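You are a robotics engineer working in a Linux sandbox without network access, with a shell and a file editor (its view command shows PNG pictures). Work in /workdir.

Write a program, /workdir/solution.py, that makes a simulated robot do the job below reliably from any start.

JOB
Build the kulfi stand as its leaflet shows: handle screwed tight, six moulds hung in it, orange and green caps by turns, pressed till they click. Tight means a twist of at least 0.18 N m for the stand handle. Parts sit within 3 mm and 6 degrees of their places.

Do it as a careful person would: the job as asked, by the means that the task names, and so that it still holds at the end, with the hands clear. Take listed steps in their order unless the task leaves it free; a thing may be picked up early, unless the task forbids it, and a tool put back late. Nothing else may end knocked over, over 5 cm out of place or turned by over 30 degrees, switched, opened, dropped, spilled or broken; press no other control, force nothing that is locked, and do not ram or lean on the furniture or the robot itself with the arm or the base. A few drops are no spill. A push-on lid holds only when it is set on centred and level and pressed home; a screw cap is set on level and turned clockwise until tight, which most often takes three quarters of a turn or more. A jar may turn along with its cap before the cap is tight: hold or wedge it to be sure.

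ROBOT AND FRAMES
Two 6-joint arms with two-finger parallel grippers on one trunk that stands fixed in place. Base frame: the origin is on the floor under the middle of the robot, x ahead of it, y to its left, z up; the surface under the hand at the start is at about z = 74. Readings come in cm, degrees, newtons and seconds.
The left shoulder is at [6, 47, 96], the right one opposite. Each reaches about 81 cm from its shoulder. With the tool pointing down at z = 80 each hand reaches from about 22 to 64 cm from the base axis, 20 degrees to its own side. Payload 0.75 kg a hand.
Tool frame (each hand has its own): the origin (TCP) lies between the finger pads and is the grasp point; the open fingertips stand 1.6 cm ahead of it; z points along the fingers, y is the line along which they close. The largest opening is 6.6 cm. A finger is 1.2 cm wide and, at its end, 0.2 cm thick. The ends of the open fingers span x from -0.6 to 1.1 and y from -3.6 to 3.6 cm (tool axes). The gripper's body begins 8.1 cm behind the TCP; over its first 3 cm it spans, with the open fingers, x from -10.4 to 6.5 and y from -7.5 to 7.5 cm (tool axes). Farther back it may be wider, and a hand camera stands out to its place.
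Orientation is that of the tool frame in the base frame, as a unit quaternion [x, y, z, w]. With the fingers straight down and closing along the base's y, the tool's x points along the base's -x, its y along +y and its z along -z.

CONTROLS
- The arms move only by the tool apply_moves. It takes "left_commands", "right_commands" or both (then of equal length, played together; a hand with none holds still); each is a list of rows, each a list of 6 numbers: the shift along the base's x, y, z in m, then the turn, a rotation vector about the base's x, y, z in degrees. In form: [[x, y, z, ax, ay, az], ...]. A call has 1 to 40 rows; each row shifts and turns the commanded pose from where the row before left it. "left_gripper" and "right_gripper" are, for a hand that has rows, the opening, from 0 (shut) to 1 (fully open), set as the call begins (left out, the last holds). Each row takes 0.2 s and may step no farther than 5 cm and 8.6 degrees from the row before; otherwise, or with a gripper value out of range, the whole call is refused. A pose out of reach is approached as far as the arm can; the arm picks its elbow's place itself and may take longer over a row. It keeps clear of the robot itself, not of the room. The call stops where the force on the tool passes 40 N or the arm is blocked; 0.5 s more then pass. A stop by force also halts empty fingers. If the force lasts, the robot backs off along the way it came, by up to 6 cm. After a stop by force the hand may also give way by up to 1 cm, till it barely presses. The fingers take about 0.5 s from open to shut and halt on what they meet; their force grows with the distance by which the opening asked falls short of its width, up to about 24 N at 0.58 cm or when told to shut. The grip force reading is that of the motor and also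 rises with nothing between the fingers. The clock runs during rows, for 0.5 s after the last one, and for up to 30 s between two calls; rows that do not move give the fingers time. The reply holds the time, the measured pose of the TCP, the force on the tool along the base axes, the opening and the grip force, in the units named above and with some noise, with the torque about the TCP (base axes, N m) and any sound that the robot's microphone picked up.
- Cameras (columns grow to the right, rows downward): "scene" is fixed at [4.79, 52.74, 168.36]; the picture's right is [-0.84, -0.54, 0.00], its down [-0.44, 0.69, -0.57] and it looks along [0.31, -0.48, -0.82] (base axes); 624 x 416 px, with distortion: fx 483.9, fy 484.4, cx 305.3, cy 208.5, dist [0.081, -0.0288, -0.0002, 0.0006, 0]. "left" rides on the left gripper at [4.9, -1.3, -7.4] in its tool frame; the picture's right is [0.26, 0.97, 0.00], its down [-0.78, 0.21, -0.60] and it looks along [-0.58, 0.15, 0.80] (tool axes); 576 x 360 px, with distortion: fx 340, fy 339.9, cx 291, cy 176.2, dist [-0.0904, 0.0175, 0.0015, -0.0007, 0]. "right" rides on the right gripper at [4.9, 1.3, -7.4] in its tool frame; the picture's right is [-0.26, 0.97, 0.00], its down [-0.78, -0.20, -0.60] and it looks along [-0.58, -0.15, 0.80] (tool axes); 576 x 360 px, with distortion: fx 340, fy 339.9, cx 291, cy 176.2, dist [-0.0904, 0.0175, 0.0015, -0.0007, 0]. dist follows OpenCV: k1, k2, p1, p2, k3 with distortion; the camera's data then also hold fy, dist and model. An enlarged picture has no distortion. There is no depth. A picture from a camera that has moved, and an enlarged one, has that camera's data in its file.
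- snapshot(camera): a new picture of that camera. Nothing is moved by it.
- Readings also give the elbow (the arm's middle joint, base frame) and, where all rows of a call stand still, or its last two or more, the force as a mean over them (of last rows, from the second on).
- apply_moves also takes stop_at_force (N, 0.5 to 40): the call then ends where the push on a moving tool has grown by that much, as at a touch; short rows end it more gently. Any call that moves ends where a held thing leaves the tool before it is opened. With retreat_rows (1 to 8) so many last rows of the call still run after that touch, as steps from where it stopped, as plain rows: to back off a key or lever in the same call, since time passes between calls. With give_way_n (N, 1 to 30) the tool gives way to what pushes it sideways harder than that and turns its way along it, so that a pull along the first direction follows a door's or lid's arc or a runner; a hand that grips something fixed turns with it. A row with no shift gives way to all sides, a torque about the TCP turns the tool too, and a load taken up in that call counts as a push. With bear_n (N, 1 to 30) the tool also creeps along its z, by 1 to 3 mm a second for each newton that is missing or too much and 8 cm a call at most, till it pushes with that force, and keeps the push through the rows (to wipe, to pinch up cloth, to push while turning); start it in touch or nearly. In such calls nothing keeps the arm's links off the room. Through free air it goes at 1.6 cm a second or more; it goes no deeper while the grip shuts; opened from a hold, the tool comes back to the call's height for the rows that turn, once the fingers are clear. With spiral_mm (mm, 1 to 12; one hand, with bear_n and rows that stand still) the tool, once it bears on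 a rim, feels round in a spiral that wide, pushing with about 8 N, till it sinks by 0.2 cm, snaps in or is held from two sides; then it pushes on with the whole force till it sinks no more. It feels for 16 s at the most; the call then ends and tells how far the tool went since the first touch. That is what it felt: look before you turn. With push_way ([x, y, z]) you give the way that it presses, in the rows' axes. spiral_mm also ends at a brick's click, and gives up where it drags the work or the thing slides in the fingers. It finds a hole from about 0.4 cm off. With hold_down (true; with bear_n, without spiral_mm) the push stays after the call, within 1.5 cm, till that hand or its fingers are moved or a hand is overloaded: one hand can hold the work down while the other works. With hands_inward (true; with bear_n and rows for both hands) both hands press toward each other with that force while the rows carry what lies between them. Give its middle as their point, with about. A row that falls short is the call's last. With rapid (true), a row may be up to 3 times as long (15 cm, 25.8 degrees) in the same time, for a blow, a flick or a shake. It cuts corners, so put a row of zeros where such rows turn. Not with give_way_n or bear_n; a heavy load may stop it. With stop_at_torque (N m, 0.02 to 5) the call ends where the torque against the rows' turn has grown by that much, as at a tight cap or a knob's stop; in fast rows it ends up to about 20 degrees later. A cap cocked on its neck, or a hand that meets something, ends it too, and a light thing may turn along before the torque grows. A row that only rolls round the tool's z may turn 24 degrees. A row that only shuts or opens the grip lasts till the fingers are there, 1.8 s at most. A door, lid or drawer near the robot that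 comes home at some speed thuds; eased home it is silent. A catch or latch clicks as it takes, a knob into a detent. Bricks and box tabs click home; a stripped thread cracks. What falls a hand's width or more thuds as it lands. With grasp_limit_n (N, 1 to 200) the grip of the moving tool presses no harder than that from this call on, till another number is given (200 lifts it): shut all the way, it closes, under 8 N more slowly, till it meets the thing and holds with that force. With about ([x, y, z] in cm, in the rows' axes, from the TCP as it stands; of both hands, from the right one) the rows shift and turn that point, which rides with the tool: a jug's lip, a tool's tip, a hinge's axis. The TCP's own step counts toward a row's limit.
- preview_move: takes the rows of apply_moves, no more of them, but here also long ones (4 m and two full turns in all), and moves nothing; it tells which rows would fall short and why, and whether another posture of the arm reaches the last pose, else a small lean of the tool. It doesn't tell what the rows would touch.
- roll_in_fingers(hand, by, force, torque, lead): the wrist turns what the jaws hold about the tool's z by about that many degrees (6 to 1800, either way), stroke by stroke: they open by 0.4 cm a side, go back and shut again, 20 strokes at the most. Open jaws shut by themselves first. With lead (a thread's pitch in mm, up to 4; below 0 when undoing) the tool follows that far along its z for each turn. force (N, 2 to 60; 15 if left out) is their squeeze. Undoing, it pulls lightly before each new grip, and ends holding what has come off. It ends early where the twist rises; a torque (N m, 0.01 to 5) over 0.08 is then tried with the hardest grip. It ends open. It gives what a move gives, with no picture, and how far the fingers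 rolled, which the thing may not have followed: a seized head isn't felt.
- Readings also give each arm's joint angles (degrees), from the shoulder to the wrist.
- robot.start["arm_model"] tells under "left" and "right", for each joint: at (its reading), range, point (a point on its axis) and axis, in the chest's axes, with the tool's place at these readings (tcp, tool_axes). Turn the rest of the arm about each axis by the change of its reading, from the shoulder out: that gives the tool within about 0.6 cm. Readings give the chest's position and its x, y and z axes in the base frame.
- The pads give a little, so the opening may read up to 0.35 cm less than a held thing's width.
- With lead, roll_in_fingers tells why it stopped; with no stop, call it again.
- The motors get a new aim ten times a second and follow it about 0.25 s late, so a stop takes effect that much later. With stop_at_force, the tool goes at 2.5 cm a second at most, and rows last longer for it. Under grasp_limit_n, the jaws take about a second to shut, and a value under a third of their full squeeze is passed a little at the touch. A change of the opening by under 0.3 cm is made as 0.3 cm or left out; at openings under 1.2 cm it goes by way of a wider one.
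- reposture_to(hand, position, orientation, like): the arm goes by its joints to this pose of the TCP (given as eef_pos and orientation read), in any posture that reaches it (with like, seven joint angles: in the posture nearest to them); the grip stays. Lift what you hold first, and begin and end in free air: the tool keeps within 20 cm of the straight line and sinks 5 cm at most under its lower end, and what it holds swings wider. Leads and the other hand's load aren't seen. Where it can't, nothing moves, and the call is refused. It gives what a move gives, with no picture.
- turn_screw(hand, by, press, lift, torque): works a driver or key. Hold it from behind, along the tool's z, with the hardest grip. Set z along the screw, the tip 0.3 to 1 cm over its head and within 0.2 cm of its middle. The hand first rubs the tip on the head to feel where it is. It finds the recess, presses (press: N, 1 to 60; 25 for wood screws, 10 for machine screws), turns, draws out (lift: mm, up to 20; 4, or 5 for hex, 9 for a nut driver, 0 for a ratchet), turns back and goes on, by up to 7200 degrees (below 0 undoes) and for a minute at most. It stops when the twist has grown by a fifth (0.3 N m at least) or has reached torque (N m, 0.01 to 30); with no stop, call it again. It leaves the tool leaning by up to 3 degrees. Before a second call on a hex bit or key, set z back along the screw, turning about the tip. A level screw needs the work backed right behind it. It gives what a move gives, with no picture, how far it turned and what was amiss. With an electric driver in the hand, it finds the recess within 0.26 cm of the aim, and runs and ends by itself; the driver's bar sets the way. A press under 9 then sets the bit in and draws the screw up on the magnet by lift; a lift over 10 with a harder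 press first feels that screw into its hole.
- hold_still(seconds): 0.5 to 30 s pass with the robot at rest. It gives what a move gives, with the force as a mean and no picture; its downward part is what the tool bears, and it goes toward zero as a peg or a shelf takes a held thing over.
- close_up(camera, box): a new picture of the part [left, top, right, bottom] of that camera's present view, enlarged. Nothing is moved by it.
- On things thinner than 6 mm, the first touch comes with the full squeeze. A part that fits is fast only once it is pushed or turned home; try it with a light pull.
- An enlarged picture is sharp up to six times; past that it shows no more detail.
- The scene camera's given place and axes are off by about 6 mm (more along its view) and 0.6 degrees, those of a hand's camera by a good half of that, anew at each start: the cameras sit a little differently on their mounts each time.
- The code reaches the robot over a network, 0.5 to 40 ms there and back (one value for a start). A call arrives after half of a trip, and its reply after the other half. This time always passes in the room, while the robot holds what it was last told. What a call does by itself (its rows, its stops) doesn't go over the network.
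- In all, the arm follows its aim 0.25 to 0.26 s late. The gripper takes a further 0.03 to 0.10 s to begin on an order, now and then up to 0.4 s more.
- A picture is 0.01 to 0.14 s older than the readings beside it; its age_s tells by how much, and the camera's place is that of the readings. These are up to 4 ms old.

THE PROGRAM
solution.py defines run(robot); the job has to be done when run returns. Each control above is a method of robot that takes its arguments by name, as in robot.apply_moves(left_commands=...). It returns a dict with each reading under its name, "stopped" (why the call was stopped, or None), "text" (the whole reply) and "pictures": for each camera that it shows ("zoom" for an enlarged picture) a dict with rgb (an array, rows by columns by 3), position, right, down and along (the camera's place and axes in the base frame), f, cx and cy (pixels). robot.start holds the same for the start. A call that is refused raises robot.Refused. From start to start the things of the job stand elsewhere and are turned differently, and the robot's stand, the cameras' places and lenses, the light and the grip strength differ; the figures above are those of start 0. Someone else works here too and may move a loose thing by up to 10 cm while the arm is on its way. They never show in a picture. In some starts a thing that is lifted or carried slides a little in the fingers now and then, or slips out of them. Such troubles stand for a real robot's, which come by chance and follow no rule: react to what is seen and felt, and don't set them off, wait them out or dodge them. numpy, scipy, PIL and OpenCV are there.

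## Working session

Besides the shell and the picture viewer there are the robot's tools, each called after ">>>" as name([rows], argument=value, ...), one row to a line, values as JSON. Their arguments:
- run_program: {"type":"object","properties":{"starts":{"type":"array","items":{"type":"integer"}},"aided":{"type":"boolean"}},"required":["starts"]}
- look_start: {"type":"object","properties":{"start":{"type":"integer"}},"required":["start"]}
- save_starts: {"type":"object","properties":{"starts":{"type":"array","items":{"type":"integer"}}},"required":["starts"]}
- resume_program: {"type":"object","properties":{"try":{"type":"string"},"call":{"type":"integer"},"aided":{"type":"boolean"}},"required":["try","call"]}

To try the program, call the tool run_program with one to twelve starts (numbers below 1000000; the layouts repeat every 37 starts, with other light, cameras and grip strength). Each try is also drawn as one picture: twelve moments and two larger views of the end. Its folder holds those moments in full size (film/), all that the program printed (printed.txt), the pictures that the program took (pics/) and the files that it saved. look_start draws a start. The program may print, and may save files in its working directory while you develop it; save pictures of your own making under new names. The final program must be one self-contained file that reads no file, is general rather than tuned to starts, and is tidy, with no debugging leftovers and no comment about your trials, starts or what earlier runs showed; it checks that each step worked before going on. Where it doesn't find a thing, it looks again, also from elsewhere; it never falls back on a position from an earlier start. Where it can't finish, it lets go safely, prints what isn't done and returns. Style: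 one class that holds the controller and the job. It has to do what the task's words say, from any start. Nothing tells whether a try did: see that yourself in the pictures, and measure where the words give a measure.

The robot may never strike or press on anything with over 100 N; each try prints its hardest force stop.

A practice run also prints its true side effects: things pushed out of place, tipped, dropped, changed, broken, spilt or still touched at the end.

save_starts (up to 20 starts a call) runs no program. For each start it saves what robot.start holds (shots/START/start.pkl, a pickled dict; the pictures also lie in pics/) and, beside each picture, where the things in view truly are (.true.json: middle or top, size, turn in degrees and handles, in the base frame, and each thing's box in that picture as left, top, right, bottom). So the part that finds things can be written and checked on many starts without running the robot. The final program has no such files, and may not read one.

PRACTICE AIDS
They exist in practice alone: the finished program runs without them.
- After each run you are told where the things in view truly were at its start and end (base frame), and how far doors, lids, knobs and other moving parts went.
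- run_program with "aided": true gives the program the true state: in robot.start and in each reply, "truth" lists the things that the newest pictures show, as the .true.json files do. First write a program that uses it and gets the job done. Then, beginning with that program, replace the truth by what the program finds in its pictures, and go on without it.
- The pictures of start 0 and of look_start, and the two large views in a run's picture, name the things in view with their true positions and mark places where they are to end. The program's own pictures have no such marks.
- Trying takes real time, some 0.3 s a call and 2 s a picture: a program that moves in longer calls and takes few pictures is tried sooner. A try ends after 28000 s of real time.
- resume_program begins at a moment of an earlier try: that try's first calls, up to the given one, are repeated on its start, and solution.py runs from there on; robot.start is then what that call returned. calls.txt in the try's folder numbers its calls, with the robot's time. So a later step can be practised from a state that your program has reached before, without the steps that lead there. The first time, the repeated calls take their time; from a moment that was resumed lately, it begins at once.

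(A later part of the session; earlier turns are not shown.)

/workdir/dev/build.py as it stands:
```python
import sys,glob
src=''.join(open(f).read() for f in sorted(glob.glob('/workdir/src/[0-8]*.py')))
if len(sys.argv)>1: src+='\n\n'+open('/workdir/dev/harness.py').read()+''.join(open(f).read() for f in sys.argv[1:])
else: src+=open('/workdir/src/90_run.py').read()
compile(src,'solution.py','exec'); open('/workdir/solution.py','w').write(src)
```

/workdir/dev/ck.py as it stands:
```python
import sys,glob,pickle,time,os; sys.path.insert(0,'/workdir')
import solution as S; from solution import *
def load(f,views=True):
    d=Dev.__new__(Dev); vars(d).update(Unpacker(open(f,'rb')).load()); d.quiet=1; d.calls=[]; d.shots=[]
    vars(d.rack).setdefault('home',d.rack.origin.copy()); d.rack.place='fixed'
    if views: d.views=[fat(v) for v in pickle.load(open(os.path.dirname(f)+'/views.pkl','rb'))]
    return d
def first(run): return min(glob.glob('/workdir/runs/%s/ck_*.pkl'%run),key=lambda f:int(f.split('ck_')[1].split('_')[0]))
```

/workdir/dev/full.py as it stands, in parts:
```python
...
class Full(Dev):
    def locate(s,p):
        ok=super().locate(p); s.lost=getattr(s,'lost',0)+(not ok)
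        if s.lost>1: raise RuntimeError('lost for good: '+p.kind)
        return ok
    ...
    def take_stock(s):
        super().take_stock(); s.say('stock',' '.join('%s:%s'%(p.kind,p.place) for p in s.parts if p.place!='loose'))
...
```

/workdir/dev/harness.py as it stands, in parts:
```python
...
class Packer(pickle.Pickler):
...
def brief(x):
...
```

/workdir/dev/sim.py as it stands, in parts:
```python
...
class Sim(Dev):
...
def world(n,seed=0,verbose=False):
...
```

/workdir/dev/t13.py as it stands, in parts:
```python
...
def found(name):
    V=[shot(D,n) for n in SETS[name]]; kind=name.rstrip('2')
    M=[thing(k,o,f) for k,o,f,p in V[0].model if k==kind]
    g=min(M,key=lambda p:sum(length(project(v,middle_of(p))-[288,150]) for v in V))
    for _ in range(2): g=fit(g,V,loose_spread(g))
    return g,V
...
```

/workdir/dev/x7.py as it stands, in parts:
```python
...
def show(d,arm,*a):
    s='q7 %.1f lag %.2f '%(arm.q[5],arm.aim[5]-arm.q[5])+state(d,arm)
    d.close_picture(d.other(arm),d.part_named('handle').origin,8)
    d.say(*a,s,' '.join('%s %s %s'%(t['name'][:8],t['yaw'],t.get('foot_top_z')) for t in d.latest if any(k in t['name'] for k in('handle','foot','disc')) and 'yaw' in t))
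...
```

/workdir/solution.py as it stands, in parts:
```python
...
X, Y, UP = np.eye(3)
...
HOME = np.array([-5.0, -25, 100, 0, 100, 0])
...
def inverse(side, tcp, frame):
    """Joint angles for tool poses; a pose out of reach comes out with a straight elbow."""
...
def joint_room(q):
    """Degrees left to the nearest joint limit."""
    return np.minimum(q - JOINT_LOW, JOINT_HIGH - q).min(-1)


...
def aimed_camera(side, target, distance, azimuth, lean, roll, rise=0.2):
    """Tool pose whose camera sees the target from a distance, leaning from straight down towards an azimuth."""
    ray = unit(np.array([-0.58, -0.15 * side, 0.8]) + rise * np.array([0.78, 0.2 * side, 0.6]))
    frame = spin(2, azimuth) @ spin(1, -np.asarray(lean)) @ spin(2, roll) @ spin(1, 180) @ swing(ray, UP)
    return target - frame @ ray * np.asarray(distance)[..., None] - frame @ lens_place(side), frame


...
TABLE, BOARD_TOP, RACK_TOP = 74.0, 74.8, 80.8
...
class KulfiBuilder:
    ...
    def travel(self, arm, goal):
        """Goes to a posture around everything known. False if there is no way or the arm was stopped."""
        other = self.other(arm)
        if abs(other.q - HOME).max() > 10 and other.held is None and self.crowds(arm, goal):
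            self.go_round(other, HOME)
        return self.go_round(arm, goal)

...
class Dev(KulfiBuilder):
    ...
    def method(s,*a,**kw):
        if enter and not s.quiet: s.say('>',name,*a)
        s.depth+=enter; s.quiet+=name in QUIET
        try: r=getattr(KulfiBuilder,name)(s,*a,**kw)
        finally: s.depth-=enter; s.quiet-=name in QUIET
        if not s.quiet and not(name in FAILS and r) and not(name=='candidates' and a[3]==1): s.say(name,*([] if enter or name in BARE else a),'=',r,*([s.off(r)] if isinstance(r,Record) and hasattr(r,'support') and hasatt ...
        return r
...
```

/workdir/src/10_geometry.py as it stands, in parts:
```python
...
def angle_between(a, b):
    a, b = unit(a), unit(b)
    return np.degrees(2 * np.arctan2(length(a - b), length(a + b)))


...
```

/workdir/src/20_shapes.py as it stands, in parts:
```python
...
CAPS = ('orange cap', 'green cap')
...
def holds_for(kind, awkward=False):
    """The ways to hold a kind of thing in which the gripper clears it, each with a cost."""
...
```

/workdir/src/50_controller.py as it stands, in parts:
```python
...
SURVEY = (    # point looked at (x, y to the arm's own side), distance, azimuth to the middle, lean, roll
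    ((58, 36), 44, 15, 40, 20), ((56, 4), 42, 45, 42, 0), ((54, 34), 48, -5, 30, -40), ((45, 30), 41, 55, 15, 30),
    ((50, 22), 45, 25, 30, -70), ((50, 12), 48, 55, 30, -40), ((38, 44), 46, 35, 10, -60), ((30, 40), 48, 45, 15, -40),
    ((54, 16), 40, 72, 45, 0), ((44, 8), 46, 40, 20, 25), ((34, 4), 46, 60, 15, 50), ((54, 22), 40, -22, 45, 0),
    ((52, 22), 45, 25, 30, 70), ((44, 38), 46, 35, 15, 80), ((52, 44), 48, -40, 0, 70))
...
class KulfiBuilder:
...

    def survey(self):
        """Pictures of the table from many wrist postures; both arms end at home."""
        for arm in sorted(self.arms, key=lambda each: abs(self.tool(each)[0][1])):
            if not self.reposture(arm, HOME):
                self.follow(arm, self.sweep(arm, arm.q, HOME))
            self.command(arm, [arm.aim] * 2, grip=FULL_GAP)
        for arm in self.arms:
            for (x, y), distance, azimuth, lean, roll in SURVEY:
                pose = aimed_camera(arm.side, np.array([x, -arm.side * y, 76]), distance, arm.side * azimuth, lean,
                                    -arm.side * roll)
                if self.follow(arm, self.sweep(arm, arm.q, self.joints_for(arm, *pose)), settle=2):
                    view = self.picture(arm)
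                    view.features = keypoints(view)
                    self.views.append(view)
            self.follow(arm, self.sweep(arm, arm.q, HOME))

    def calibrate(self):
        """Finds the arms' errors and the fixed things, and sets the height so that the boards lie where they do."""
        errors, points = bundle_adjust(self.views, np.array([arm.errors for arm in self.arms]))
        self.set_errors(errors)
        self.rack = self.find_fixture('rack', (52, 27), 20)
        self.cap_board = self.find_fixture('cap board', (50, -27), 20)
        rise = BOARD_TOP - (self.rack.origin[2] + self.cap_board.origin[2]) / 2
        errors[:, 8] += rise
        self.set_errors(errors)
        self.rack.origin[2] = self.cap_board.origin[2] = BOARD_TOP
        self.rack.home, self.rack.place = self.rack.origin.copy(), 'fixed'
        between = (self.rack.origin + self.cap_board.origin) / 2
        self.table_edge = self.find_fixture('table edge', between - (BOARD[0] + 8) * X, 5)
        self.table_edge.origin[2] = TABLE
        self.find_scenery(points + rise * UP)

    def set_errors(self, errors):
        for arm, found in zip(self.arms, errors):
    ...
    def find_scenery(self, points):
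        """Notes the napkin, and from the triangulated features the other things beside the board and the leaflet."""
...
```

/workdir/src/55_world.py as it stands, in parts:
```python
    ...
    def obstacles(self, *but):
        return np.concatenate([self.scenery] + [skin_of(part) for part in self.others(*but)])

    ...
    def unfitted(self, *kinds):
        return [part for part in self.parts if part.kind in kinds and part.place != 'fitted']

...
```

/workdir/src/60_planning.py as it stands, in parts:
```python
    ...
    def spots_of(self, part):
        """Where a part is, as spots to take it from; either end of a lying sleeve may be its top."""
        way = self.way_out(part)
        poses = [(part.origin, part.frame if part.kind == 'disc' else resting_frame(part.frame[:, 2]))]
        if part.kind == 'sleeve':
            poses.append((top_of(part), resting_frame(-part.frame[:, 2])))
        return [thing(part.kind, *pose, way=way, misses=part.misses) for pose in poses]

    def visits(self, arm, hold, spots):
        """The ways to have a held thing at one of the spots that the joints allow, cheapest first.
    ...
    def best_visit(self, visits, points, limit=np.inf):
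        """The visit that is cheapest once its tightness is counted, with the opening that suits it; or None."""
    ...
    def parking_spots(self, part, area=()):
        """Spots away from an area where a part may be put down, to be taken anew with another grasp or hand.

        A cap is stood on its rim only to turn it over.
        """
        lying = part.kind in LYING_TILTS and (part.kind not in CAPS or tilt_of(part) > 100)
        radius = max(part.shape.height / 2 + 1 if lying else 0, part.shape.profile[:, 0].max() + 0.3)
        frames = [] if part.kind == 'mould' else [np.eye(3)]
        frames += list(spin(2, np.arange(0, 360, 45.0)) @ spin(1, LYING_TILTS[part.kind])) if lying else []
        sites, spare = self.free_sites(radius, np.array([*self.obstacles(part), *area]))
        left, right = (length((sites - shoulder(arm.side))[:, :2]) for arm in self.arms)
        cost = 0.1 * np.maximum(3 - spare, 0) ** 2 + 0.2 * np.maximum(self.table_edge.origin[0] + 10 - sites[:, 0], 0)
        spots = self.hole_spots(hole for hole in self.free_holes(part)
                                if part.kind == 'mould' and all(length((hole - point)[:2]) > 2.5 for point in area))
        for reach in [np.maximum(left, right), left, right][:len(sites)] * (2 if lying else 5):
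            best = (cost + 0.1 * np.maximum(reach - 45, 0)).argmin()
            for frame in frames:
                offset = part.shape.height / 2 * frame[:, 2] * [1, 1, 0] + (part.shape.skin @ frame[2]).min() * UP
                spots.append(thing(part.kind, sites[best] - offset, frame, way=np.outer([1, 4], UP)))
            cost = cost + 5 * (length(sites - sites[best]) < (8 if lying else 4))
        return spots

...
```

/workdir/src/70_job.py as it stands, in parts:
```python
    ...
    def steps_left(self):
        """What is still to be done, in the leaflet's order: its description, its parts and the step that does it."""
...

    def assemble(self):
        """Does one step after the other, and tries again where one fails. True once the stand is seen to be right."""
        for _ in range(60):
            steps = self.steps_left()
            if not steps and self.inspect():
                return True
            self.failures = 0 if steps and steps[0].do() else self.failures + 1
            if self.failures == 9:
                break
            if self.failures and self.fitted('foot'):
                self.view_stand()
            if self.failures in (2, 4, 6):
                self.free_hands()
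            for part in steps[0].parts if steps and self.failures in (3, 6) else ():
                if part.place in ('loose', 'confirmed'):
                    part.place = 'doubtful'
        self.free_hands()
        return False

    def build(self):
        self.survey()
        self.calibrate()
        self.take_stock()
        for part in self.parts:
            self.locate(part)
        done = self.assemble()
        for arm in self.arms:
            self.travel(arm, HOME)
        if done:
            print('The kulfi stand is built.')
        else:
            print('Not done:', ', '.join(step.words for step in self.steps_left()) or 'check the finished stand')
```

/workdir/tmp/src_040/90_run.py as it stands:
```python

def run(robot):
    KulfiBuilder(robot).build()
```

```bash
cd /workdir && cat > tmp/e.py <<'E'
import sys; sys.path.insert(0,'dev'); from ed import *
sub('src/50_controller.py','''    def survey(self):
''','''    def survey(self, farther):
''')
sub('src/50_controller.py','''                pose = aimed_camera(arm.side, np.array([x, -arm.side * y, 76]), distance, arm.side * azimuth, lean,
                                    -arm.side * roll)
''','''                pose = aimed_camera(arm.side, np.array([x, -arm.side * y, 76]), distance + farther, arm.side * azimuth,
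                                    lean, -arm.side * roll)
''')
sub('src/50_controller.py','''        """Finds the arms' errors and the fixed things, and sets the height so that the boards lie where they do."""
''','''        """Finds the arms' errors and the fixed things, and sets the height by the boards. False if they don't show."""
''')
sub('src/50_controller.py','''        rise = BOARD_TOP - (self''','''        if min(self.rack.support, self.cap_board.support) < 0.4:
            return False
        rise = BOARD_TOP - (self''')
sub('src/50_controller.py','''        self.find_scenery(points + rise * UP)
''','''        self.find_scenery(points + rise * UP)
        return True
''')
sub('src/70_job.py','''    def assemble(self):''','''    def attempt(self, step):
        """Does a step. It has failed also if the robot refuses a call, or if the pictures leave nothing to go by."""
        try:
            return step()
        except (self.robot.Refused, ValueError, IndexError) as error:
            print('A step broke off:', error)
            return False

    def explore(self):
        """Surveys the table, again from farther off if need be, and finds the parts. False if the boards don't show."""
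        for farther in (0, 3):
            self.survey(farther)
            if self.attempt(self.calibrate):
                self.take_stock()
                for part in self.parts:
                    self.locate(part)
                return True
        return False

    def assemble(self):''')
sub('src/70_job.py',"if steps and steps[0].do() else","if steps and self.attempt(steps[0].do) else")
method('src/70_job.py','build','''
    def build(self):
        if not self.explore():
            print("Not done: the whole job, since the boards with the parts weren't found.")
            return
        done = self.assemble()
        for arm in self.arms:
            self.travel(arm, HOME)
        if done:
            print('The kulfi stand is built.')
        else:
            print('Not done:', ', '.join(step.words for step in self.steps_left()) or 'check the finished stand')
''')
E
python3 tmp/e.py && python3 dev/build.py dev/full.py && cat s && timeout 550 ./s 0 3 | tail -8; python3 dev/build.py && python3 dev/lint.py; python3 - <<'E'
import sys; sys.path.insert(0,'/workdir')
from solution import *
for far in (0,3):
    print([round(float(joint_room(inverse(1,*aimed_camera(1,np.array([x,-y,76]),d+far,az,l,-r))))) for (x,y),d,az,l,r in SURVEY])
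E
```

```text
#!/bin/bash
# s SEED START...: offline dry runs, two at a time
cd /workdir/dev; export OMP_NUM_THREADS=1 OPENBLAS_NUM_THREADS=1; seed=$1; shift
printf '%s\n' "$@" | xargs -P2 -I{} sh -c "python3 sim.py $seed {} 2>&1 | tail -${N:-3}"
undefined {'error'}
undefined self set()
unused {'__init__'}
long [] lines 2448
[49, 52, 23, 13, 38, 34, 21, 12, 45, 19, 17, 53, 49, 19, 27]
[45, 53, 18, 8, 33, 30, 16, 7, 41, 13, 11, 50, 46, 14, 20]
```

```bash
cd /workdir && python3 dev/build.py dev/full.py && (cd dev; timeout 500 python3 sim.py 0 3 2>&1 | grep -v '^$' | tail -5 | cut -c1-200); python3 dev/build.py; rm -rf tmp/src_041; cp -r src tmp/src_041; df -h /workdir | tail -1
```

```text
/dev/vda        252G  4.2G   77G   6% /
```

```bash
cd /workdir && cat dev/sim.py | cut -c1-200
```

```text
"""kinematic dry run of the whole job from a checkpoint: python3 sim.py SEED START..."""
from ck import *
class Sim(Dev):
    width=0
    def say(s,*a):
        if s.verbose: print('%.0f'%(time.process_time()-s.c0)+' '*s.depth,*[brief(x) for x in a],flush=True)
    def follow(s,arm,path,*a,**kw):
        if time.process_time()-s.c0>250: raise RuntimeError('cpu')
        arm.q=arm.aim=np.array(path[-1]); arm.astray=False; return True
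    def reposture(s,*a): return True
    def set_grip(s,arm,gap,**kw):
        arm.grip=gap; arm.gap=min(gap,6.6) if gap else s.width; return True
    def grip(s,part,visit):
        s.width=width_of(visit.hold)-.15; ok=super().grip(part,visit)
        s.log.append('%s%s%s'%(part.kind[0],'%.0f'%visit.cost if visit.cost>3 else '','~' if abs(visit.hold.frame[1,2])>.1 else '')+visit.arm.name[0].upper()+'!'*(not ok)); return ok
    def bring(s,arm,goals):
        v=super().bring(arm,goals); s.log[-1]+='?' if not v else '%.0f'%(v.cost-getattr(v.spot,'cost',0)) if v.cost-getattr(v.spot,'cost',0)>3 else ''; return v
    def picture(s,arm,zoom=None):
        tcp,frame=s.tool(arm); return Record(eye=tcp+frame@lens_place(arm.side),rgb=None)
    def remeasure(s,*a): return 1.5
    def confirm(s,p): p.place='confirmed'
    def measure_hold(s,arm,*a): return s.load(arm)
    def measure_stand(s,*a): return True
    def view_stand(s,*a): return [1]
    def inspect(s): return True
    def release(s,arm,o):
        p=arm.held; r=super().release(arm,o)
        if p.kind!='foot' and not s.nested(p): k=skin_of(p); p.origin=p.origin+(s.ground(k)-k[:,2]).max()*UP
        return r
    def check_seat(s,p):
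        s.fit_at(p,s.rod_goal(p.kind).origin,s.chance.random()*60); return True
    def plan_nudge(s,p): s.nv=super().plan_nudge(p); return s.nv
    def nudge(s,p):
        s.width=0; ok=super().nudge(p)
        if ok:
            w=s.nv.spot.way[-1]; s.log.append('N'+s.nv.arm.name[0].upper())
            if tilt_of(p)<45 or abs(unit(w)@p.frame[:,2])>.5: p.origin=p.origin+w
            elif p.kind!='mould': p.origin=p.origin+w/2
            else: a=point_on(p,-4); R=spin(2,7.5*np.sign(np.cross(p.frame[:,2],w)[2])); p.origin,p.frame=a+R@(p.origin-a),R@p.frame
        return ok
    def slide_rack(s,place):
        s.width=4.4; f=S.fit; S.fit=lambda g,*a:g; ok=super().slide_rack(place); S.fit=f; s.log.append('RACK%d'%ok); return ok
    def screw_handle(s): s.tight=True; return True
    def press_home(s,arm,seat): s.lower(arm,seat,UP); s.heard='snap'; return True
RUN={0:'028',1:'025',2:'028',3:'028',5:'028',27:'025'}
def world(n,seed=0,verbose=False):
    runs=[RUN[n]] if n in RUN else sorted({f.split('/')[3][:3] for f in glob.glob('/workdir/runs/*_start%d/ck_*stand.pkl'%n)})
    d=load(first('%s_start%d'%(runs[-1],n)),False); d.__class__=Sim; d.verbose=verbose; d.quiet=0; d.depth=0; d.log=[]; d.failures=0; d.said=''
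    d.chance=np.random.default_rng(seed); d.c0=time.process_time()
    for v in d.lenses.values(): fat(v)
    if len(d.scenery[(d.scenery[:,2]<80)&(d.scenery[:,1]>d.rack.origin[1]+12)])<800:
        V=[fat(v) for v in pickle.load(open(os.path.dirname(first('%s_start%d'%(runs[-1],n)))+'/views.pkl','rb'))]
        space = d.rack.origin + box(np.arange(-25, 35, 0.7), np.arange(12, 36, 0.7), np.arange(-0.4, 5, 0.7))
        d.scenery=np.r_[d.scenery[~over_board(d.rack,d.scenery)],space[in_cloth(space,V)]]
    return d
def play(d,n):
    try: ok=d.assemble()
    except RuntimeError as e: ok=str(e)
    f=d.part_named('foot').origin
    print(n,'OK' if ok is True else 'FAIL',f[:2].round(),[int(length((f-shoulder(k))[:2])) for k in(-1,1)],'%.0fs'%(time.process_time()-d.c0),' '.join(d.log[:40]),flush=True)
if __name__=='__main__':
    for n in map(int,sys.argv[2:]): play(world(n,int(sys.argv[1]),bool(os.environ.get('V'))),n)
```

```bash
cd /workdir; python3 dev/build.py dev/full.py && cd dev && (time V=1 timeout 100 python3 sim.py 0 3) 2>&1 | tail -12 | cut -c1-200; uptime
```

```text
34   plan_move = None
34  fetch = None
34 cap_mould = False
34 > cap_mould
34  > fetch [green cap[ 49.23 -32.69  75.76] t1.8, green cap[ 39.91 -33.41  75.84] t1.6] [green cap[47.05 12.07 84.21] t0.0]
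42   plan_move = None
66   plan_clearing = None
75   plan_move = None

real	1m40.008s
user	1m38.867s
sys	0m0.153s
 22:23:30 up  1:30,  0 users,  load average: 1.07, 1.00, 0.96
```

```bash
cd /workdir/dev && (V=1 timeout 45 python3 sim.py 0 3) 2>&1 | grep -v "look_at\|lift\|grip\|take = \|release" | (head -12; echo ...; tail -42) | cut -c1-190
```

```text
1 > place_foot
1  choose_site = [*, []]
1  plan_slide = visit(left lean30 tilt30 az-60 c1.15 o2.4)
1  choose_site = [*, []]
1 place_foot = True
1 > thread sleeve
1  > fetch [sleeve[49.65 40.88 77.64] t0.7] [sleeve[42.77  7.58 78.33] t0.0]
1   plan_move = plan(0.20 visit(left lean-0 tilt1 az122 c0.10 o3.6) -> visit(left lean-0 tilt0 az135 c0.10 o3.6))
1   > take sleeve[49.65 40.88 77.64] t0.7 visit(left lean-0 tilt1 az122 c0.10 o3.6)
1  fetch = left
1  bring = visit(left lean-0 tilt0 az135 c0.10 o3.6)
2  sight = True
...
8))
14   > take mould[71.09 18.05 79.31] t0.4 visit(left lean-50 tilt50 az177 c0.80 o5.8)
14  fetch = left
15  bring = visit(left lean-50 tilt50 az60 c0.55 o5.8)
15  > put left mould[47.05 12.07 80.31] t0.0 5.80
15  put = True
15 hang_mould = True
15 > cap_mould
15  > fetch [orange cap[ 49.18 -24.9   75.82] t1.0, orange cap[ 37.57 -25.43  75.73] t14.5 ..6] [orange cap[41.02 13.52 84.21] t0.0]
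19   plan_move = plan(2.15 visit(left lean-20 tilt29 az110 c1.06 o6.4) -> visit(left lean-20 tilt20 az105 c0.85 o6.4))
19   > take orange cap[ 37.12 -11.97  75.54] t9.9 visit(left lean-20 tilt29 az110 c1.06 o6.4)
19  fetch = left
20  bring = visit(left lean-20 tilt20 az105 c0.85 o6.4)
20  sight = True
20  sinks_over = True
20  slip_over = True
20 cap_mould = True
20 > cap_mould
20  > fetch [green cap[ 49.23 -32.69  75.76] t1.8, green cap[ 49.75 -11.07  75.48] t12.4 ..3] [green cap[36.74  9.03 84.21] t0.0]
22   plan_move = plan(1.42 visit(right lean-20 tilt8 az-87 c0.18 o6.4) -> visit(right lean-20 tilt20 az-135 c0.99 o5.9))
22   > take green cap[ 49.75 -11.07  75.48] t12.4 visit(right lean-20 tilt8 az-87 c0.18 o6.4)
22  fetch = right
22  bring = visit(right lean-20 tilt20 az-135 c0.99 o5.9)
24  sight = True
24  sinks_over = True
24  slip_over = True
24 cap_mould = True
24 > cap_mould
24  > fetch [green cap[ 49.23 -32.69  75.76] t1.8, green cap[ 39.91 -33.41  75.84] t1.6] [green cap[47.05 12.07 84.21] t0.0]
33   plan_move = None
33  fetch = None
33 cap_mould = False
33 > cap_mould
33  > fetch [green cap[ 49.23 -32.69  75.76] t1.8, green cap[ 39.91 -33.41  75.84] t1.6] [green cap[47.05 12.07 84.21] t0.0]
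42   plan_move = None
```

```bash
cd /workdir/dev && cat > t48.py <<'E'
from sim import *
import sim
d=world(3,0)
class Stop(Exception): pass
pm=Sim.plan_move
def plan_move(s,parts,goals):
    r=pm(s,parts,goals)
    if r is None and parts[0].kind in CAPS: s.dbg=(parts,goals); raise Stop
    return r
Sim.plan_move=plan_move
try: d.assemble()
except Stop: pass
parts,goals=d.dbg
Packer(open('/workdir/tmp/dbg.pkl','wb')).dump({k:v for k,v in vars(d).items() if k not in('views',)})
print(d.table_edge.origin,d.rack.origin,d.cap_board.origin,[brief(p) for p in d.unfitted(*CAPS)])
part=parts[0]; stops=d.parking_spots(part); pts=d.obstacles(part)
for name,spots in [('take',d.spots_of(part)),('take2',d.spots_of(parts[1])),('goal',goals)]+[(str(s.origin),[s]) for s in stops]:
    for arm in d.arms:
        ok=[]
        for hold,c in holds_for(part.kind):
            v=d.best_visit(d.visits(arm,hold,spots),d.obstacles(parts[1]) if name=='take2' else pts)
            if v: ok.append((round(angle_between(hold.frame[:,2],-UP)*np.sign(hold.frame[0,2])),round(float(v.cost),1)))
        print(name,arm.name,ok[::2][:9])
E
python3 t48.py 2>&1 | cut -c1-200
```

```text
Traceback (most recent call last):
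  File "/workdir/solution.py", line 2399, in attempt
    return step()
  File "/workdir/solution.py", line 2529, in method
    try: r=getattr(KulfiBuilder,name)(s,*a,**kw)
           ~~~~~~~~~~~~~~~~~~~~~~~~~~^^^^^^^^^^^
  File "/workdir/solution.py", line 2355, in cap_mould
    visit = self.deliver(self.unfitted(*kinds), [goal])
  File "/workdir/solution.py", line 2032, in deliver
    arm = self.fetch(parts, goals)
  File "/workdir/solution.py", line 2529, in method
    try: r=getattr(KulfiBuilder,name)(s,*a,**kw)
           ~~~~~~~~~~~~~~~~~~~~~~~~~~^^^^^^^^^^^
  File "/workdir/solution.py", line 2014, in fetch
    plan = self.plan_move(found, goals) or (self.plan_clearing(found, goals) if self.failures else None)
           ~~~~~~~~~~~~~~^^^^^^^^^^^^^^
  File "/workdir/dev/t48.py", line 8, in plan_move
    if r is None and parts[0].kind in CAPS: s.dbg=(parts,goals); raise Stop
                                                                 ^^^^^^^^^^
Stop

During handling of the above exception, another exception occurred:

Traceback (most recent call last):
  File "/workdir/dev/t48.py", line 11, in <module>
    try: d.assemble()
         ~~~~~~~~~~^^
  File "/workdir/solution.py", line 2421, in assemble
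    self.failures = 0 if steps and self.attempt(steps[0].do) else self.failures + 1
                                   ~~~~~~~~~~~~^^^^^^^^^^^^^
  File "/workdir/solution.py", line 2400, in attempt
    except (self.robot.Refused, ValueError, IndexError) as error:
            ^^^^^^^^^^
AttributeError: 'Sim' object has no attribute 'robot'. Did you mean: 'room'?
```

```bash
cd /workdir/dev && sed -i "s/^    def reposture(s,\*a): return True/    def reposture(s,*a): return True\n    def attempt(s,step): return step()/" sim.py && python3 t48.py 2>&1 | cut -c1-200
```

```text
[34.17  4.59 74.  ] [54.8  29.64 74.8 ] [ 55.21 -24.85  74.8 ] ['orange cap[ 49.18 -24.9   75.82] t1.0', 'orange cap[ 37.57 -25.43  75.73] t14.5', 'green cap[ 49.23 -32.69  75.76] t1.8', 'green cap[ 3
take left []
take right [(45, 0.6), (35, 0.5), (25, 0.3), (15, 0.2), (5, 0.1), (-5, 0.1), (-15, 0.3), (-25, 0.8), (-35, 1.4)]
take2 left []
take2 right [(45, 0.4), (35, 0.3), (25, 0.3), (15, 0.2), (5, 0.1), (-5, 0.2), (-15, 0.3), (-25, 0.4), (-35, 0.4)]
goal left [(50, 2.1), (40, 0.9), (30, 1.2), (20, 1.0), (10, 0.5), (0, 0.5), (-10, 0.6), (-20, 1.0), (-30, 1.2)]
goal right []
[44.54 -6.43 74.  ] left []
[44.54 -6.43 74.  ] right [(40, 2.3), (30, 1.8), (20, 1.3), (10, 0.6), (0, 4.0), (-15, 1.7), (-25, 3.5)]
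[42.63 38.58 74.8 ] left [(40, 1.8), (30, 1.8), (20, 1.3), (10, 0.5), (0, 0.1), (-10, 0.9), (-20, 2.6), (-55, 4.0)]
[42.63 38.58 74.8 ] right []
[ 48.49 -34.44  74.8 ] left []
[ 48.49 -34.44  74.8 ] right [(45, 1.5), (35, 1.9), (25, 1.6), (15, 0.9), (5, 0.2), (-5, 0.3), (-15, 1.7), (-25, 3.5), (-60, 3.2)]
[48.54 -5.44 74.  ] left []
[48.54 -5.44 74.  ] right [(40, 4.8), (30, 1.9), (20, 1.4), (10, 0.7), (0, 2.7), (-15, 1.7), (-25, 3.5)]
[43.6  20.57 74.8 ] left [(15, 2.5), (-5, 3.3)]
[43.6  20.57 74.8 ] right []
[ 43.52 -19.43  74.8 ] left []
[ 43.52 -19.43  74.8 ] right [(45, 1.5), (35, 1.9), (25, 1.6), (15, 0.9), (5, 0.2), (-5, 0.3), (-15, 1.7), (-25, 3.5), (-60, 3.2)]
[54.55 -0.45 74.  ] left []
[54.55 -0.45 74.  ] right [(40, 3.3), (30, 4.3)]
[43.62 29.57 74.8 ] left [(40, 2.3), (30, 2.0), (20, 1.5), (10, 2.3), (0, 1.0), (-10, 0.9), (-20, 2.8), (-55, 6.6)]
[43.62 29.57 74.8 ] right []
[ 45.49 -30.43  74.8 ] left []
[ 45.49 -30.43  74.8 ] right [(45, 1.7), (35, 1.9), (25, 1.6), (15, 0.9), (5, 0.2), (-5, 0.3), (-15, 1.7), (-25, 3.5), (-60, 3.5)]
[52.55 -4.44 74.  ] left []
[52.55 -4.44 74.  ] right [(40, 2.3), (30, 1.9), (20, 1.5), (10, 5.5), (-20, 2.9)]
[55.58 13.55 74.  ] left [(15, 3.6), (-10, 5.0)]
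[55.58 13.55 74.  ] right []
[ 52.49 -33.44  74.8 ] left []
[ 52.49 -33.44  74.8 ] right [(45, 1.5), (35, 1.9), (25, 1.6), (15, 0.9), (5, 0.2), (-5, 0.3), (-15, 1.7), (-25, 3.5), (-60, 3.2)]
[58.56  0.54 74.  ] left []
[58.56  0.54 74.  ] right [(40, 5.5)]
[56.58  9.55 74.  ] left []
[56.58  9.55 74.  ] right []
[ 44.52 -15.43  74.8 ] left []
[ 44.52 -15.43  74.8 ] right [(45, 1.6), (35, 1.9), (25, 1.6), (15, 0.9), (5, 0.2), (-5, 0.3), (-15, 1.7), (-25, 3.5), (-60, 3.2)]
```

```bash
cd /workdir && cat > tmp/e.py <<'E'
import sys; sys.path.insert(0,'dev'); from ed import *
sub('src/60_planning.py',"best = (cost + 0.1 * np.maximum(reach - 45, 0)).argmin()","best = (cost + 0.1 * np.maximum(reach - 45, 0) + 0.5 * np.maximum(reach - 60, 0)).argmin()")
E
python3 tmp/e.py; python3 dev/build.py dev/full.py; cd dev; timeout 200 python3 sim.py 0 3 | cut -c1-250; ls ../runs/*/ck_*stand.pkl | sed 's/.*_start//; s/\/.*//' | sort -n | uniq | tr '\n' ' '
```

```text
3 OK [43.  8.] [53, 65] 38s fL sL dR hL mL mL mL mL mL mL oL gR gR g3L oR oR gR
0 1 2 3 4 5 6 7 8 9 10 11 12 13 14 15 16 17 18 19 20 21 22 23 24 25 26 27 28 29 30 31 32 33 34 35 36 45 54 62 68 69 
```

```bash
cd /workdir && mkdir -p tmp/devsol && cat > dev/build.py <<'E'
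import sys,glob
core=''.join(open(f).read() for f in sorted(glob.glob('/workdir/src/[0-8]*.py')))
dev=lambda fs:core+'\n\n'+open('/workdir/dev/harness.py').read()+''.join(open(f).read() for f in fs)
open('/workdir/tmp/devsol/solution.py','w').write(dev(['/workdir/dev/full.py']))    # what the offline tools import
if sys.argv[1:]!=['off']:
    src=dev(sys.argv[1:]) if len(sys.argv)>1 else core+open('/workdir/src/90_run.py').read()
    compile(src,'solution.py','exec'); open('/workdir/solution.py','w').write(src)
E
sed -i "s#sys.path.insert(0,'/workdir')#sys.path.insert(0,'/workdir/tmp/devsol')#" dev/*.py; grep -l "devsol" dev/*.py | tr '\n' ' '; head -3 dev/lint.py; python3 dev/build.py; python3 dev/lint.py; rm -rf tmp/src_041; cp -r src tmp/src_041; tail -5 solution.py
```

```text
dev/build.py dev/ck.py dev/t18.py dev/t19.py import ast,sys,builtins,re
src=open('/workdir/solution.py').read(); tree=ast.parse(src)
defs={n.name for n in ast.walk(tree) if isinstance(n,(ast.FunctionDef,ast.ClassDef))}
undefined {'error'}
undefined self set()
unused {'__init__'}
long [] lines 2448
            print('Not done:', ', '.join(step.words for step in self.steps_left()) or 'check the finished stand')


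def run(robot):
    KulfiBuilder(robot).build()
```

>>> run_program(starts=[111,112,113,114,115,116,117,118])

```text
start 111: the program ran to its end; ended at 1258 s after 1065 calls; force stops 0; side effects: none; picture: runs/041_start111/film.png
truly, at the start (base frame, cm): kulfi stand foot middle [49.8, -4.5, 79.1], turned -173.0 degrees; black sleeve middle [33.0, 33.8, 77.7], turned -40.0 degrees; holed disc middle [55.4, -29.9, 75.8], turned -90.0 degrees; kulfi mould middle [41.2, 29.0, 79.5], turned 92.0 degrees; kulfi mould middle [48.2, 41.4, 75.7], turned 170.0 degrees; kulfi mould middle [62.8, 34.2, 78.3], turned -121.0 degrees; kulfi mould middle [41.5, 21.0, 79.5], turned 92.0 degrees; kulfi mould middle [49.5, 21.3, 79.5], turned 92.0 degrees; kulfi mould middle [66.1, 22.9, 75.7], turned 38.0 degrees; stand handle middle [34.9, 18.9, 76.1], turned -88.0 degrees; orange cap middle [34.8, -22.0, 75.6], turned 90.0 degrees; green cap middle [34.7, -37.6, 75.6], turned 90.0 degrees; orange cap middle [34.7, -29.8, 75.6], turned 90.0 degrees; green cap middle [42.0, -22.1, 75.6], turned 90.0 degrees; orange cap middle [41.9, -29.9, 75.6], turned 90.0 degrees; green cap middle [41.9, -37.7, 75.6], turned 90.0 degrees
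truly, at the end (base frame, cm): kulfi stand foot middle [33.6, -0.7, 79.1], turned 170.0 degrees; holed disc middle [33.6, -0.7, 82.0], turned -52.0 degrees; kulfi mould middle [27.5, -1.5, 80.1], turned 127.0 degrees; kulfi mould middle [29.8, 4.1, 80.1], turned -77.0 degrees; kulfi mould middle [36.0, 5.1, 80.1], turned 50.0 degrees; kulfi mould middle [39.8, 0.2, 80.1], turned -17.0 degrees; kulfi mould middle [37.5, -5.6, 80.1], turned 51.0 degrees; kulfi mould middle [31.2, -6.5, 80.1], turned 160.0 degrees; stand handle middle [33.6, -0.7, 87.2], turned 90.0 degrees; orange cap middle [31.2, -6.5, 84.0], turned 65.0 degrees; green cap middle [36.0, 5.1, 84.0], turned 7.0 degrees; orange cap middle [29.8, 4.1, 84.0], turned -22.0 degrees; green cap middle [27.5, -1.5, 84.0], turned -100.0 degrees; orange cap middle [39.8, 0.2, 84.0], turned -114.0 degrees; green cap middle [37.5, -5.6, 84.0], turned 43.0 degrees; red tiffin tin middle [32.9, 55.2, 76.3], turned -90.0 degrees
The kulfi stand is built.

start 112: the program ran to its end; ended at 1962 s after 1801 calls; force stops 2, the hardest at 45 N; side effects: tiffin lid was pushed out of place; kulfi disc is still touched; picture: runs/041_start112/film.png
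truly, at the start (base frame, cm): kulfi stand foot middle [34.2, -8.6, 79.1], turned 2.0 degrees; black sleeve middle [55.6, 7.4, 76.9], turned -61.0 degrees; holed disc middle [50.5, -35.1, 75.8], turned -88.0 degrees; kulfi mould middle [41.4, 32.8, 79.1], turned 159.0 degrees; kulfi mould middle [45.0, 25.0, 79.5], turned 90.0 degrees; kulfi mould middle [53.0, 25.0, 79.5], turned 90.0 degrees; kulfi mould middle [28.3, 22.6, 79.1], turned 53.0 degrees; kulfi mould middle [45.0, 17.0, 79.5], turned 90.0 degrees; kulfi mould middle [53.0, 17.0, 79.5], turned 90.0 degrees; stand handle middle [24.0, 17.6, 75.7], turned 129.0 degrees; orange cap middle [24.5, -25.7, 75.3], turned -92.0 degrees; green cap middle [26.6, -46.3, 75.5], turned 120.0 degrees; orange cap middle [25.3, -35.6, 75.4], turned 98.0 degrees; green cap middle [31.2, -21.7, 75.3], turned 5.0 degrees; orange cap middle [37.0, -35.4, 75.6], turned 92.0 degrees; green cap middle [37.2, -43.2, 75.6], turned 92.0 degrees
truly, at the end (base frame, cm): kulfi stand foot middle [26.2, 9.4, 79.1], turned -31.0 degrees; black sleeve middle [26.2, 9.5, 78.1], turned -122.0 degrees; holed disc middle [26.2, 9.4, 82.0], turned -87.0 degrees; kulfi mould middle [20.9, 6.1, 80.1], turned 68.0 degrees; kulfi mould middle [26.4, 3.3, 80.1], turned 68.0 degrees; kulfi mould middle [31.6, 6.6, 80.1], turned 118.0 degrees; kulfi mould middle [31.4, 12.8, 80.1], turned 122.0 degrees; kulfi mould middle [20.7, 12.4, 80.1], turned -97.0 degrees; kulfi mould middle [25.8, 30.6, 76.3], turned 67.0 degrees; stand handle middle [26.2, 9.4, 87.2], turned -35.0 degrees; orange cap middle [24.5, -25.9, 75.3], turned -97.0 degrees; green cap middle [26.4, -47.4, 75.4], turned 118.0 degrees; orange cap middle [25.2, -35.8, 75.4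], turned 95.0 degrees; green cap middle [31.1, -21.7, 75.3], turned 4.0 degrees; orange cap middle [35.3, -45.6, 75.6], turned 59.0 degrees; green cap middle [29.5, 30.8, 77.7], turned 80.0 degrees
Not done: press the caps on

start 113: the program ran to its end; ended at 1312 s after 1084 calls; force stops 0; side effects: none; picture: runs/041_start113/film.png
truly, at the start (base frame, cm): kulfi stand foot middle [54.9, 2.1, 79.1], turned -130.0 degrees; black sleeve middle [36.7, 30.0, 77.7], turned 78.0 degrees; holed disc middle [61.9, -31.6, 75.8], turned -6.0 degrees; kulfi mould middle [49.9, 34.2, 79.5], turned 88.0 degrees; kulfi mould middle [57.9, 33.9, 79.5], turned 88.0 degrees; kulfi mould middle [65.7, 40.4, 79.1], turned -53.0 degrees; kulfi mould middle [49.3, 13.5, 75.7], turned -4.0 degrees; kulfi mould middle [62.0, 17.8, 79.1], turned -16.0 degrees; kulfi mould middle [65.6, 25.7, 79.5], turned 88.0 degrees; stand handle middle [43.3, 23.5, 76.1], turned 147.0 degrees; orange cap middle [34.4, -17.4, 75.6], turned -62.0 degrees; green cap middle [36.4, -32.9, 75.6], turned 89.0 degrees; orange cap middle [34.7, -25.3, 75.6], turned -171.0 degrees; green cap middle [43.1, -12.8, 75.6], turned 2.0 degrees; orange cap middle [43.7, -25.2, 75.6], turned 89.0 degrees; green cap middle [43.9, -34.9, 75.6], turned 165.0 degrees
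truly, at the end (base frame, cm): kulfi stand foot middle [43.6, 9.0, 79.1], turned -120.0 degrees; holed disc middle [43.6, 9.0, 82.0], turned 74.0 degrees; kulfi mould middle [42.0, 3.1, 80.1], turned 38.0 degrees; kulfi mould middle [37.6, 7.5, 80.1], turned -100.0 degrees; kulfi mould middle [49.7, 10.5, 80.1], turned -168.0 degrees; kulfi mould middle [39.3, 13.4, 80.1], turned -14.0 degrees; kulfi mould middle [48.0, 4.6, 80.1], turned 178.0 degrees; kulfi mould middle [45.2, 15.0, 80.1], turned 10.0 degrees; stand handle middle [43.6, 9.0, 87.2], turned 155.0 degrees; orange cap middle [45.2, 15.0, 84.0], turned -72.0 degrees; green cap middle [42.0, 3.1, 84.0], turned -8.0 degrees; orange cap middle [37.6, 7.5, 84.0], turned -39.0 degrees; green cap middle [49.7, 10.5, 84.0], turned -79.0 degrees; orange cap middle [48.0, 4.6, 84.0], turned -71.0 degrees; green cap middle [39.3, 13.4, 84.0], turned 30.0 degrees; red tiffin tin middle [37.9, 60.2, 76.3], turned -90.0 degrees
The kulfi stand is built.

start 114: the program ran to its end; ended at 1089 s after 976 calls; force stops 0; side effects: none; picture: runs/041_start114/film.png
truly, at the start (base frame, cm): kulfi stand foot middle [56.6, 2.8, 79.1], turned -98.0 degrees; black sleeve middle [49.8, 40.8, 77.7], turned 128.0 degrees; holed disc middle [63.0, -25.0, 75.8], turned -90.0 degrees; kulfi mould middle [51.4, 33.5, 79.5], turned 91.0 degrees; kulfi mould middle [59.4, 33.7, 79.5], turned 91.0 degrees; kulfi mould middle [67.4, 33.9, 79.5], turned 91.0 degrees; kulfi mould middle [51.6, 25.5, 79.5], turned 91.0 degrees; kulfi mould middle [55.0, 15.6, 78.3], turned 11.0 degrees; kulfi mould middle [71.4, 18.0, 79.1], turned 34.0 degrees; stand handle middle [42.4, 29.3, 76.1], turned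 -138.0 degrees; orange cap middle [37.4, -12.1, 75.2], turned 0.0 degrees; green cap middle [40.2, -33.5, 75.6], turned 149.0 degrees; orange cap middle [37.9, -25.5, 75.5], turned -138.0 degrees; green cap middle [50.1, -11.2, 75.3], turned -166.0 degrees; orange cap middle [49.5, -25.0, 75.6], turned 90.0 degrees; green cap middle [49.5, -32.8, 75.6], turned 90.0 degrees
truly, at the end (base frame, cm): kulfi stand foot middle [43.2, 8.2, 79.1], turned -77.0 degrees; holed disc middle [43.2, 8.2, 82.0], turned -19.0 degrees; kulfi mould middle [38.6, 4.3, 80.1], turned 59.0 degrees; kulfi mould middle [49.0, 6.2, 80.1], turned -100.0 degrees; kulfi mould middle [42.2, 14.3, 80.1], turned 25.0 degrees; kulfi mould middle [44.4, 2.2, 80.1], turned 68.0 degrees; kulfi mould middle [37.4, 10.3, 80.1], turned -8.0 degrees; kulfi mould middle [48.0, 12.2, 80.1], turned -79.0 degrees; stand handle middle [43.2, 8.2, 87.2], turned 73.0 degrees; orange cap middle [42.2, 14.3, 84.0], turned -64.0 degrees; green cap middle [44.4, 2.2, 84.0], turned 60.0 degrees; orange cap middle [49.0, 6.2, 84.0], turned 95.0 degrees; green cap middle [37.4, 10.3, 84.0], turned 146.0 degrees; orange cap middle [38.6, 4.3, 84.0], turned 119.0 degrees; green cap middle [48.0, 12.2, 84.0], turned -33.0 degrees; red tiffin tin middle [42.9, 60.2, 76.3], turned -90.0 degrees
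The kulfi stand is built.

start 115: the program ran to its end; ended at 1427 s after 1250 calls; force stops 0; side effects: none; picture: runs/041_start115/film.png
truly, at the start (base frame, cm): kulfi stand foot middle [52.2, -2.6, 79.1], turned -70.0 degrees; black sleeve middle [40.5, 35.2, 77.7], turned 177.0 degrees; holed disc middle [58.7, -35.4, 75.8], turned -80.0 degrees; kulfi mould middle [50.5, 35.5, 79.1], turned 104.0 degrees; kulfi mould middle [54.6, 29.5, 79.5], turned 91.0 degrees; kulfi mould middle [71.3, 33.8, 75.7], turned -93.0 degrees; kulfi mould middle [46.8, 21.3, 79.5], turned 91.0 degrees; kulfi mould middle [54.8, 21.5, 79.5], turned 91.0 degrees; kulfi mould middle [60.8, 14.8, 79.1], turned -31.0 degrees; stand handle middle [36.9, 27.1, 76.1], turned 94.0 degrees; orange cap middle [35.0, -18.9, 75.6], turned -141.0 degrees; green cap middle [32.9, -39.1, 75.6], turned -161.0 degrees; orange cap middle [34.8, -29.2, 75.6], turned 180.0 degrees; green cap middle [43.8, -22.0, 75.6], turned 89.0 degrees; orange cap middle [43.7, -29.8, 75.6], turned 89.0 degrees; green cap middle [40.1, -39.6, 75.6], turned 89.0 degrees
truly, at the end (base frame, cm): kulfi stand foot middle [38.2, -4.0, 79.1], turned -89.0 degrees; holed disc middle [38.2, -4.0, 82.0], turned -70.0 degrees; kulfi mould middle [32.0, -2.8, 80.1], turned 102.0 degrees; kulfi mould middle [44.2, -5.1, 80.1], turned 93.0 degrees; kulfi mould middle [34.2, -8.6, 80.1], turned -32.0 degrees; kulfi mould middle [40.2, -9.9, 80.1], turned 63.0 degrees; kulfi mould middle [36.1, 1.9, 80.1], turned -3.0 degrees; kulfi mould middle [42.2, 0.7, 80.1], turned -109.0 degrees; stand handle middle [38.2, -4.0, 87.2], turned 60.0 degrees; orange cap middle [44.2, -5.1, 84.0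], turned 147.0 degrees; green cap middle [32.0, -2.8, 84.0], turned 7.0 degrees; orange cap middle [36.1, 1.9, 84.0], turned 96.0 degrees; green cap middle [40.2, -9.9, 84.0], turned -6.0 degrees; orange cap middle [34.2, -8.6, 84.0], turned 132.0 degrees; green cap middle [42.2, 0.7, 84.0], turned -28.0 degrees; red tiffin tin middle [37.9, 55.2, 76.3], turned -90.0 degrees
The kulfi stand is built.

start 116: the program ran to its end; ended at 1276 s after 1140 calls; force stops 0; side effects: none; picture: runs/041_start116/film.png
truly, at the start (base frame, cm): kulfi stand foot middle [51.8, -2.2, 79.1], turned 54.0 degrees; black sleeve middle [38.6, 21.4, 77.7], turned 95.0 degrees; holed disc middle [60.3, -27.0, 75.8], turned 166.0 degrees; kulfi mould middle [44.7, 29.1, 79.5], turned 91.0 degrees; kulfi mould middle [52.7, 29.1, 79.5], turned 91.0 degrees; kulfi mould middle [59.2, 43.3, 75.8], turned 57.0 degrees; kulfi mould middle [45.9, 12.8, 79.1], turned 112.0 degrees; kulfi mould middle [52.8, 21.2, 79.5], turned 91.0 degrees; kulfi mould middle [60.8, 21.2, 79.5], turned 91.0 degrees; stand handle middle [33.3, 17.2, 75.9], turned -180.0 degrees; orange cap middle [34.2, -20.9, 75.6], turned -114.0 degrees; green cap middle [35.7, -40.3, 75.6], turned -18.0 degrees; orange cap middle [32.1, -30.3, 75.3], turned -81.0 degrees; green cap middle [44.5, -22.2, 75.6], turned 90.0 degrees; orange cap middle [44.5, -30.0, 75.6], turned 90.0 degrees; green cap middle [44.5, -37.8, 75.6], turned 90.0 degrees
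truly, at the end (base frame, cm): kulfi stand foot middle [38.2, -3.2, 79.1], turned 8.0 degrees; holed disc middle [38.3, -3.2, 82.0], turned 49.0 degrees; kulfi mould middle [34.2, -7.8, 80.1], turned -93.0 degrees; kulfi mould middle [32.2, -2.0, 80.1], turned 56.0 degrees; kulfi mould middle [36.2, 2.6, 80.1], turned -103.0 degrees; kulfi mould middle [40.3, -9.0, 80.1], turned 156.0 degrees; kulfi mould middle [44.3, -4.4, 80.1], turned 82.0 degrees; kulfi mould middle [42.4, 1.5, 80.1], turned -30.0 degrees; stand handle middle [38.2, -3.2, 87.2], turned 148.0 degrees; orange cap middle [40.3, -9.0, 84.0], turned -173.0 degrees; green cap middle [44.3, -4.4, 84.0], turned 125.0 degrees; orange cap middle [42.4, 1.5, 84.0], turned 113.0 degrees; green cap middle [34.2, -7.8, 84.0], turned 125.0 degrees; orange cap middle [32.2, -2.0, 84.0], turned 72.0 degrees; green cap middle [36.2, 2.6, 84.0], turned -7.0 degrees; red tiffin tin middle [37.9, 55.2, 76.3], turned -90.0 degrees
The kulfi stand is built.

start 117: the program ran to its end; ended at 2868 s after 1989 calls; force stops 0; side effects: none; picture: runs/041_start117/film.png
truly, at the start (base frame, cm): kulfi stand foot middle [53.9, -7.5, 79.1], turned -174.0 degrees; black sleeve middle [46.1, 38.3, 77.7], turned 111.0 degrees; holed disc middle [53.0, -30.0, 75.8], turned -90.0 degrees; kulfi mould middle [42.0, 30.0, 79.5], turned 90.0 degrees; kulfi mould middle [50.0, 30.0, 79.5], turned 90.0 degrees; kulfi mould middle [58.0, 30.0, 79.5], turned 90.0 degrees; kulfi mould middle [37.3, 12.1, 78.3], turned 165.0 degrees; kulfi mould middle [53.9, 9.8, 76.0], turned 2.0 degrees; kulfi mould middle [58.0, 22.0, 79.5], turned 90.0 degrees; stand handle middle [31.9, 24.1, 76.1], turned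 -161.0 degrees; orange cap middle [29.6, -17.8, 75.4], turned 169.0 degrees; green cap middle [32.4, -42.3, 75.6], turned -105.0 degrees; orange cap middle [28.0, -30.7, 75.5], turned 19.0 degrees; green cap middle [39.4, -19.1, 75.6], turned 136.0 degrees; orange cap middle [39.5, -30.0, 75.6], turned 90.0 degrees; green cap middle [39.5, -37.8, 75.6], turned 90.0 degrees
truly, at the end (base frame, cm): kulfi stand foot middle [33.4, -1.3, 79.1], turned 180.0 degrees; holed disc middle [33.4, -1.3, 82.0], turned -48.0 degrees; kulfi mould middle [31.5, -7.1, 80.1], turned -96.0 degrees; kulfi mould middle [37.6, -6.0, 80.1], turned -86.0 degrees; kulfi mould middle [35.5, 4.6, 80.1], turned -170.0 degrees; kulfi mould middle [27.3, -2.6, 80.1], turned -168.0 degrees; kulfi mould middle [39.6, 0.0, 80.1], turned -38.0 degrees; kulfi mould middle [29.4, 3.4, 80.1], turned 69.0 degrees; stand handle middle [33.4, -1.3, 87.2], turned 49.0 degrees; orange cap middle [39.6, 0.0, 84.0], turned 47.0 degrees; green cap middle [37.6, -6.0, 84.0], turned -135.0 degrees; orange cap middle [31.5, -7.1, 84.0], turned -114.0 degrees; green cap middle [27.3, -2.6, 84.0], turned 115.0 degrees; orange cap middle [29.4, 3.4, 84.0], turned -156.0 degrees; green cap middle [35.5, 4.6, 84.0], turned 92.0 degrees; red tiffin tin middle [32.9, 55.2, 76.3], turned -90.0 degrees
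The kulfi stand is built.

start 118: the program ran to its end; ended at 1224 s after 1134 calls; force stops 0; side effects: none; picture: runs/041_start118/film.png
truly, at the start (base frame, cm): kulfi stand foot middle [48.4, 9.0, 79.1], turned 178.0 degrees; black sleeve middle [48.0, 23.6, 77.7], turned -52.0 degrees; holed disc middle [50.6, -18.1, 75.8], turned -179.0 degrees; kulfi mould middle [36.2, 40.1, 79.5], turned 89.0 degrees; kulfi mould middle [44.7, 46.1, 79.1], turned -85.0 degrees; kulfi mould middle [61.1, 41.8, 75.8], turned 89.0 degrees; kulfi mould middle [38.8, 19.3, 75.7], turned 162.0 degrees; kulfi mould middle [44.1, 31.9, 79.5], turned 89.0 degrees; kulfi mould middle [52.1, 31.7, 79.5], turned 89.0 degrees; stand handle middle [26.6, 25.5, 75.9], turned -116.0 degrees; orange cap middle [28.4, -9.8, 75.6], turned -150.0 degrees; green cap middle [25.5, -29.7, 75.5], turned 62.0 degrees; orange cap middle [25.1, -18.1, 75.5], turned 73.0 degrees; green cap middle [36.7, -12.0, 75.6], turned 90.0 degrees; orange cap middle [36.7, -19.8, 75.6], turned 90.0 degrees; green cap middle [36.8, -27.6, 75.6], turned 90.0 degrees
truly, at the end (base frame, cm): kulfi stand foot middle [28.5, 4.1, 79.1], turned -157.0 degrees; holed disc middle [28.5, 4.1, 82.0], turned -153.0 degrees; kulfi mould middle [28.3, -2.1, 80.1], turned 52.0 degrees; kulfi mould middle [23.0, 1.3, 80.1], turned 64.0 degrees; kulfi mould middle [34.1, 6.9, 80.1], turned -51.0 degrees; kulfi mould middle [28.8, 10.2, 80.1], turned 64.0 degrees; kulfi mould middle [33.8, 0.7, 80.1], turned -123.0 degrees; kulfi mould middle [23.2, 7.4, 80.1], turned 96.0 degrees; stand handle middle [28.5, 4.1, 87.2], turned 34.0 degrees; orange cap middle [28.3, -2.1, 84.0], turned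 -145.0 degrees; green cap middle [33.8, 0.7, 84.0], turned 18.0 degrees; orange cap middle [34.1, 6.9, 84.0], turned 13.0 degrees; green cap middle [28.8, 10.2, 84.0], turned -50.0 degrees; orange cap middle [23.2, 7.4, 84.0], turned -77.0 degrees; green cap middle [23.0, 1.3, 84.0], turned 78.0 degrees; mould board middle [39.6, 36.0, 77.4], turned -91.0 degrees
The kulfi stand is built.
```

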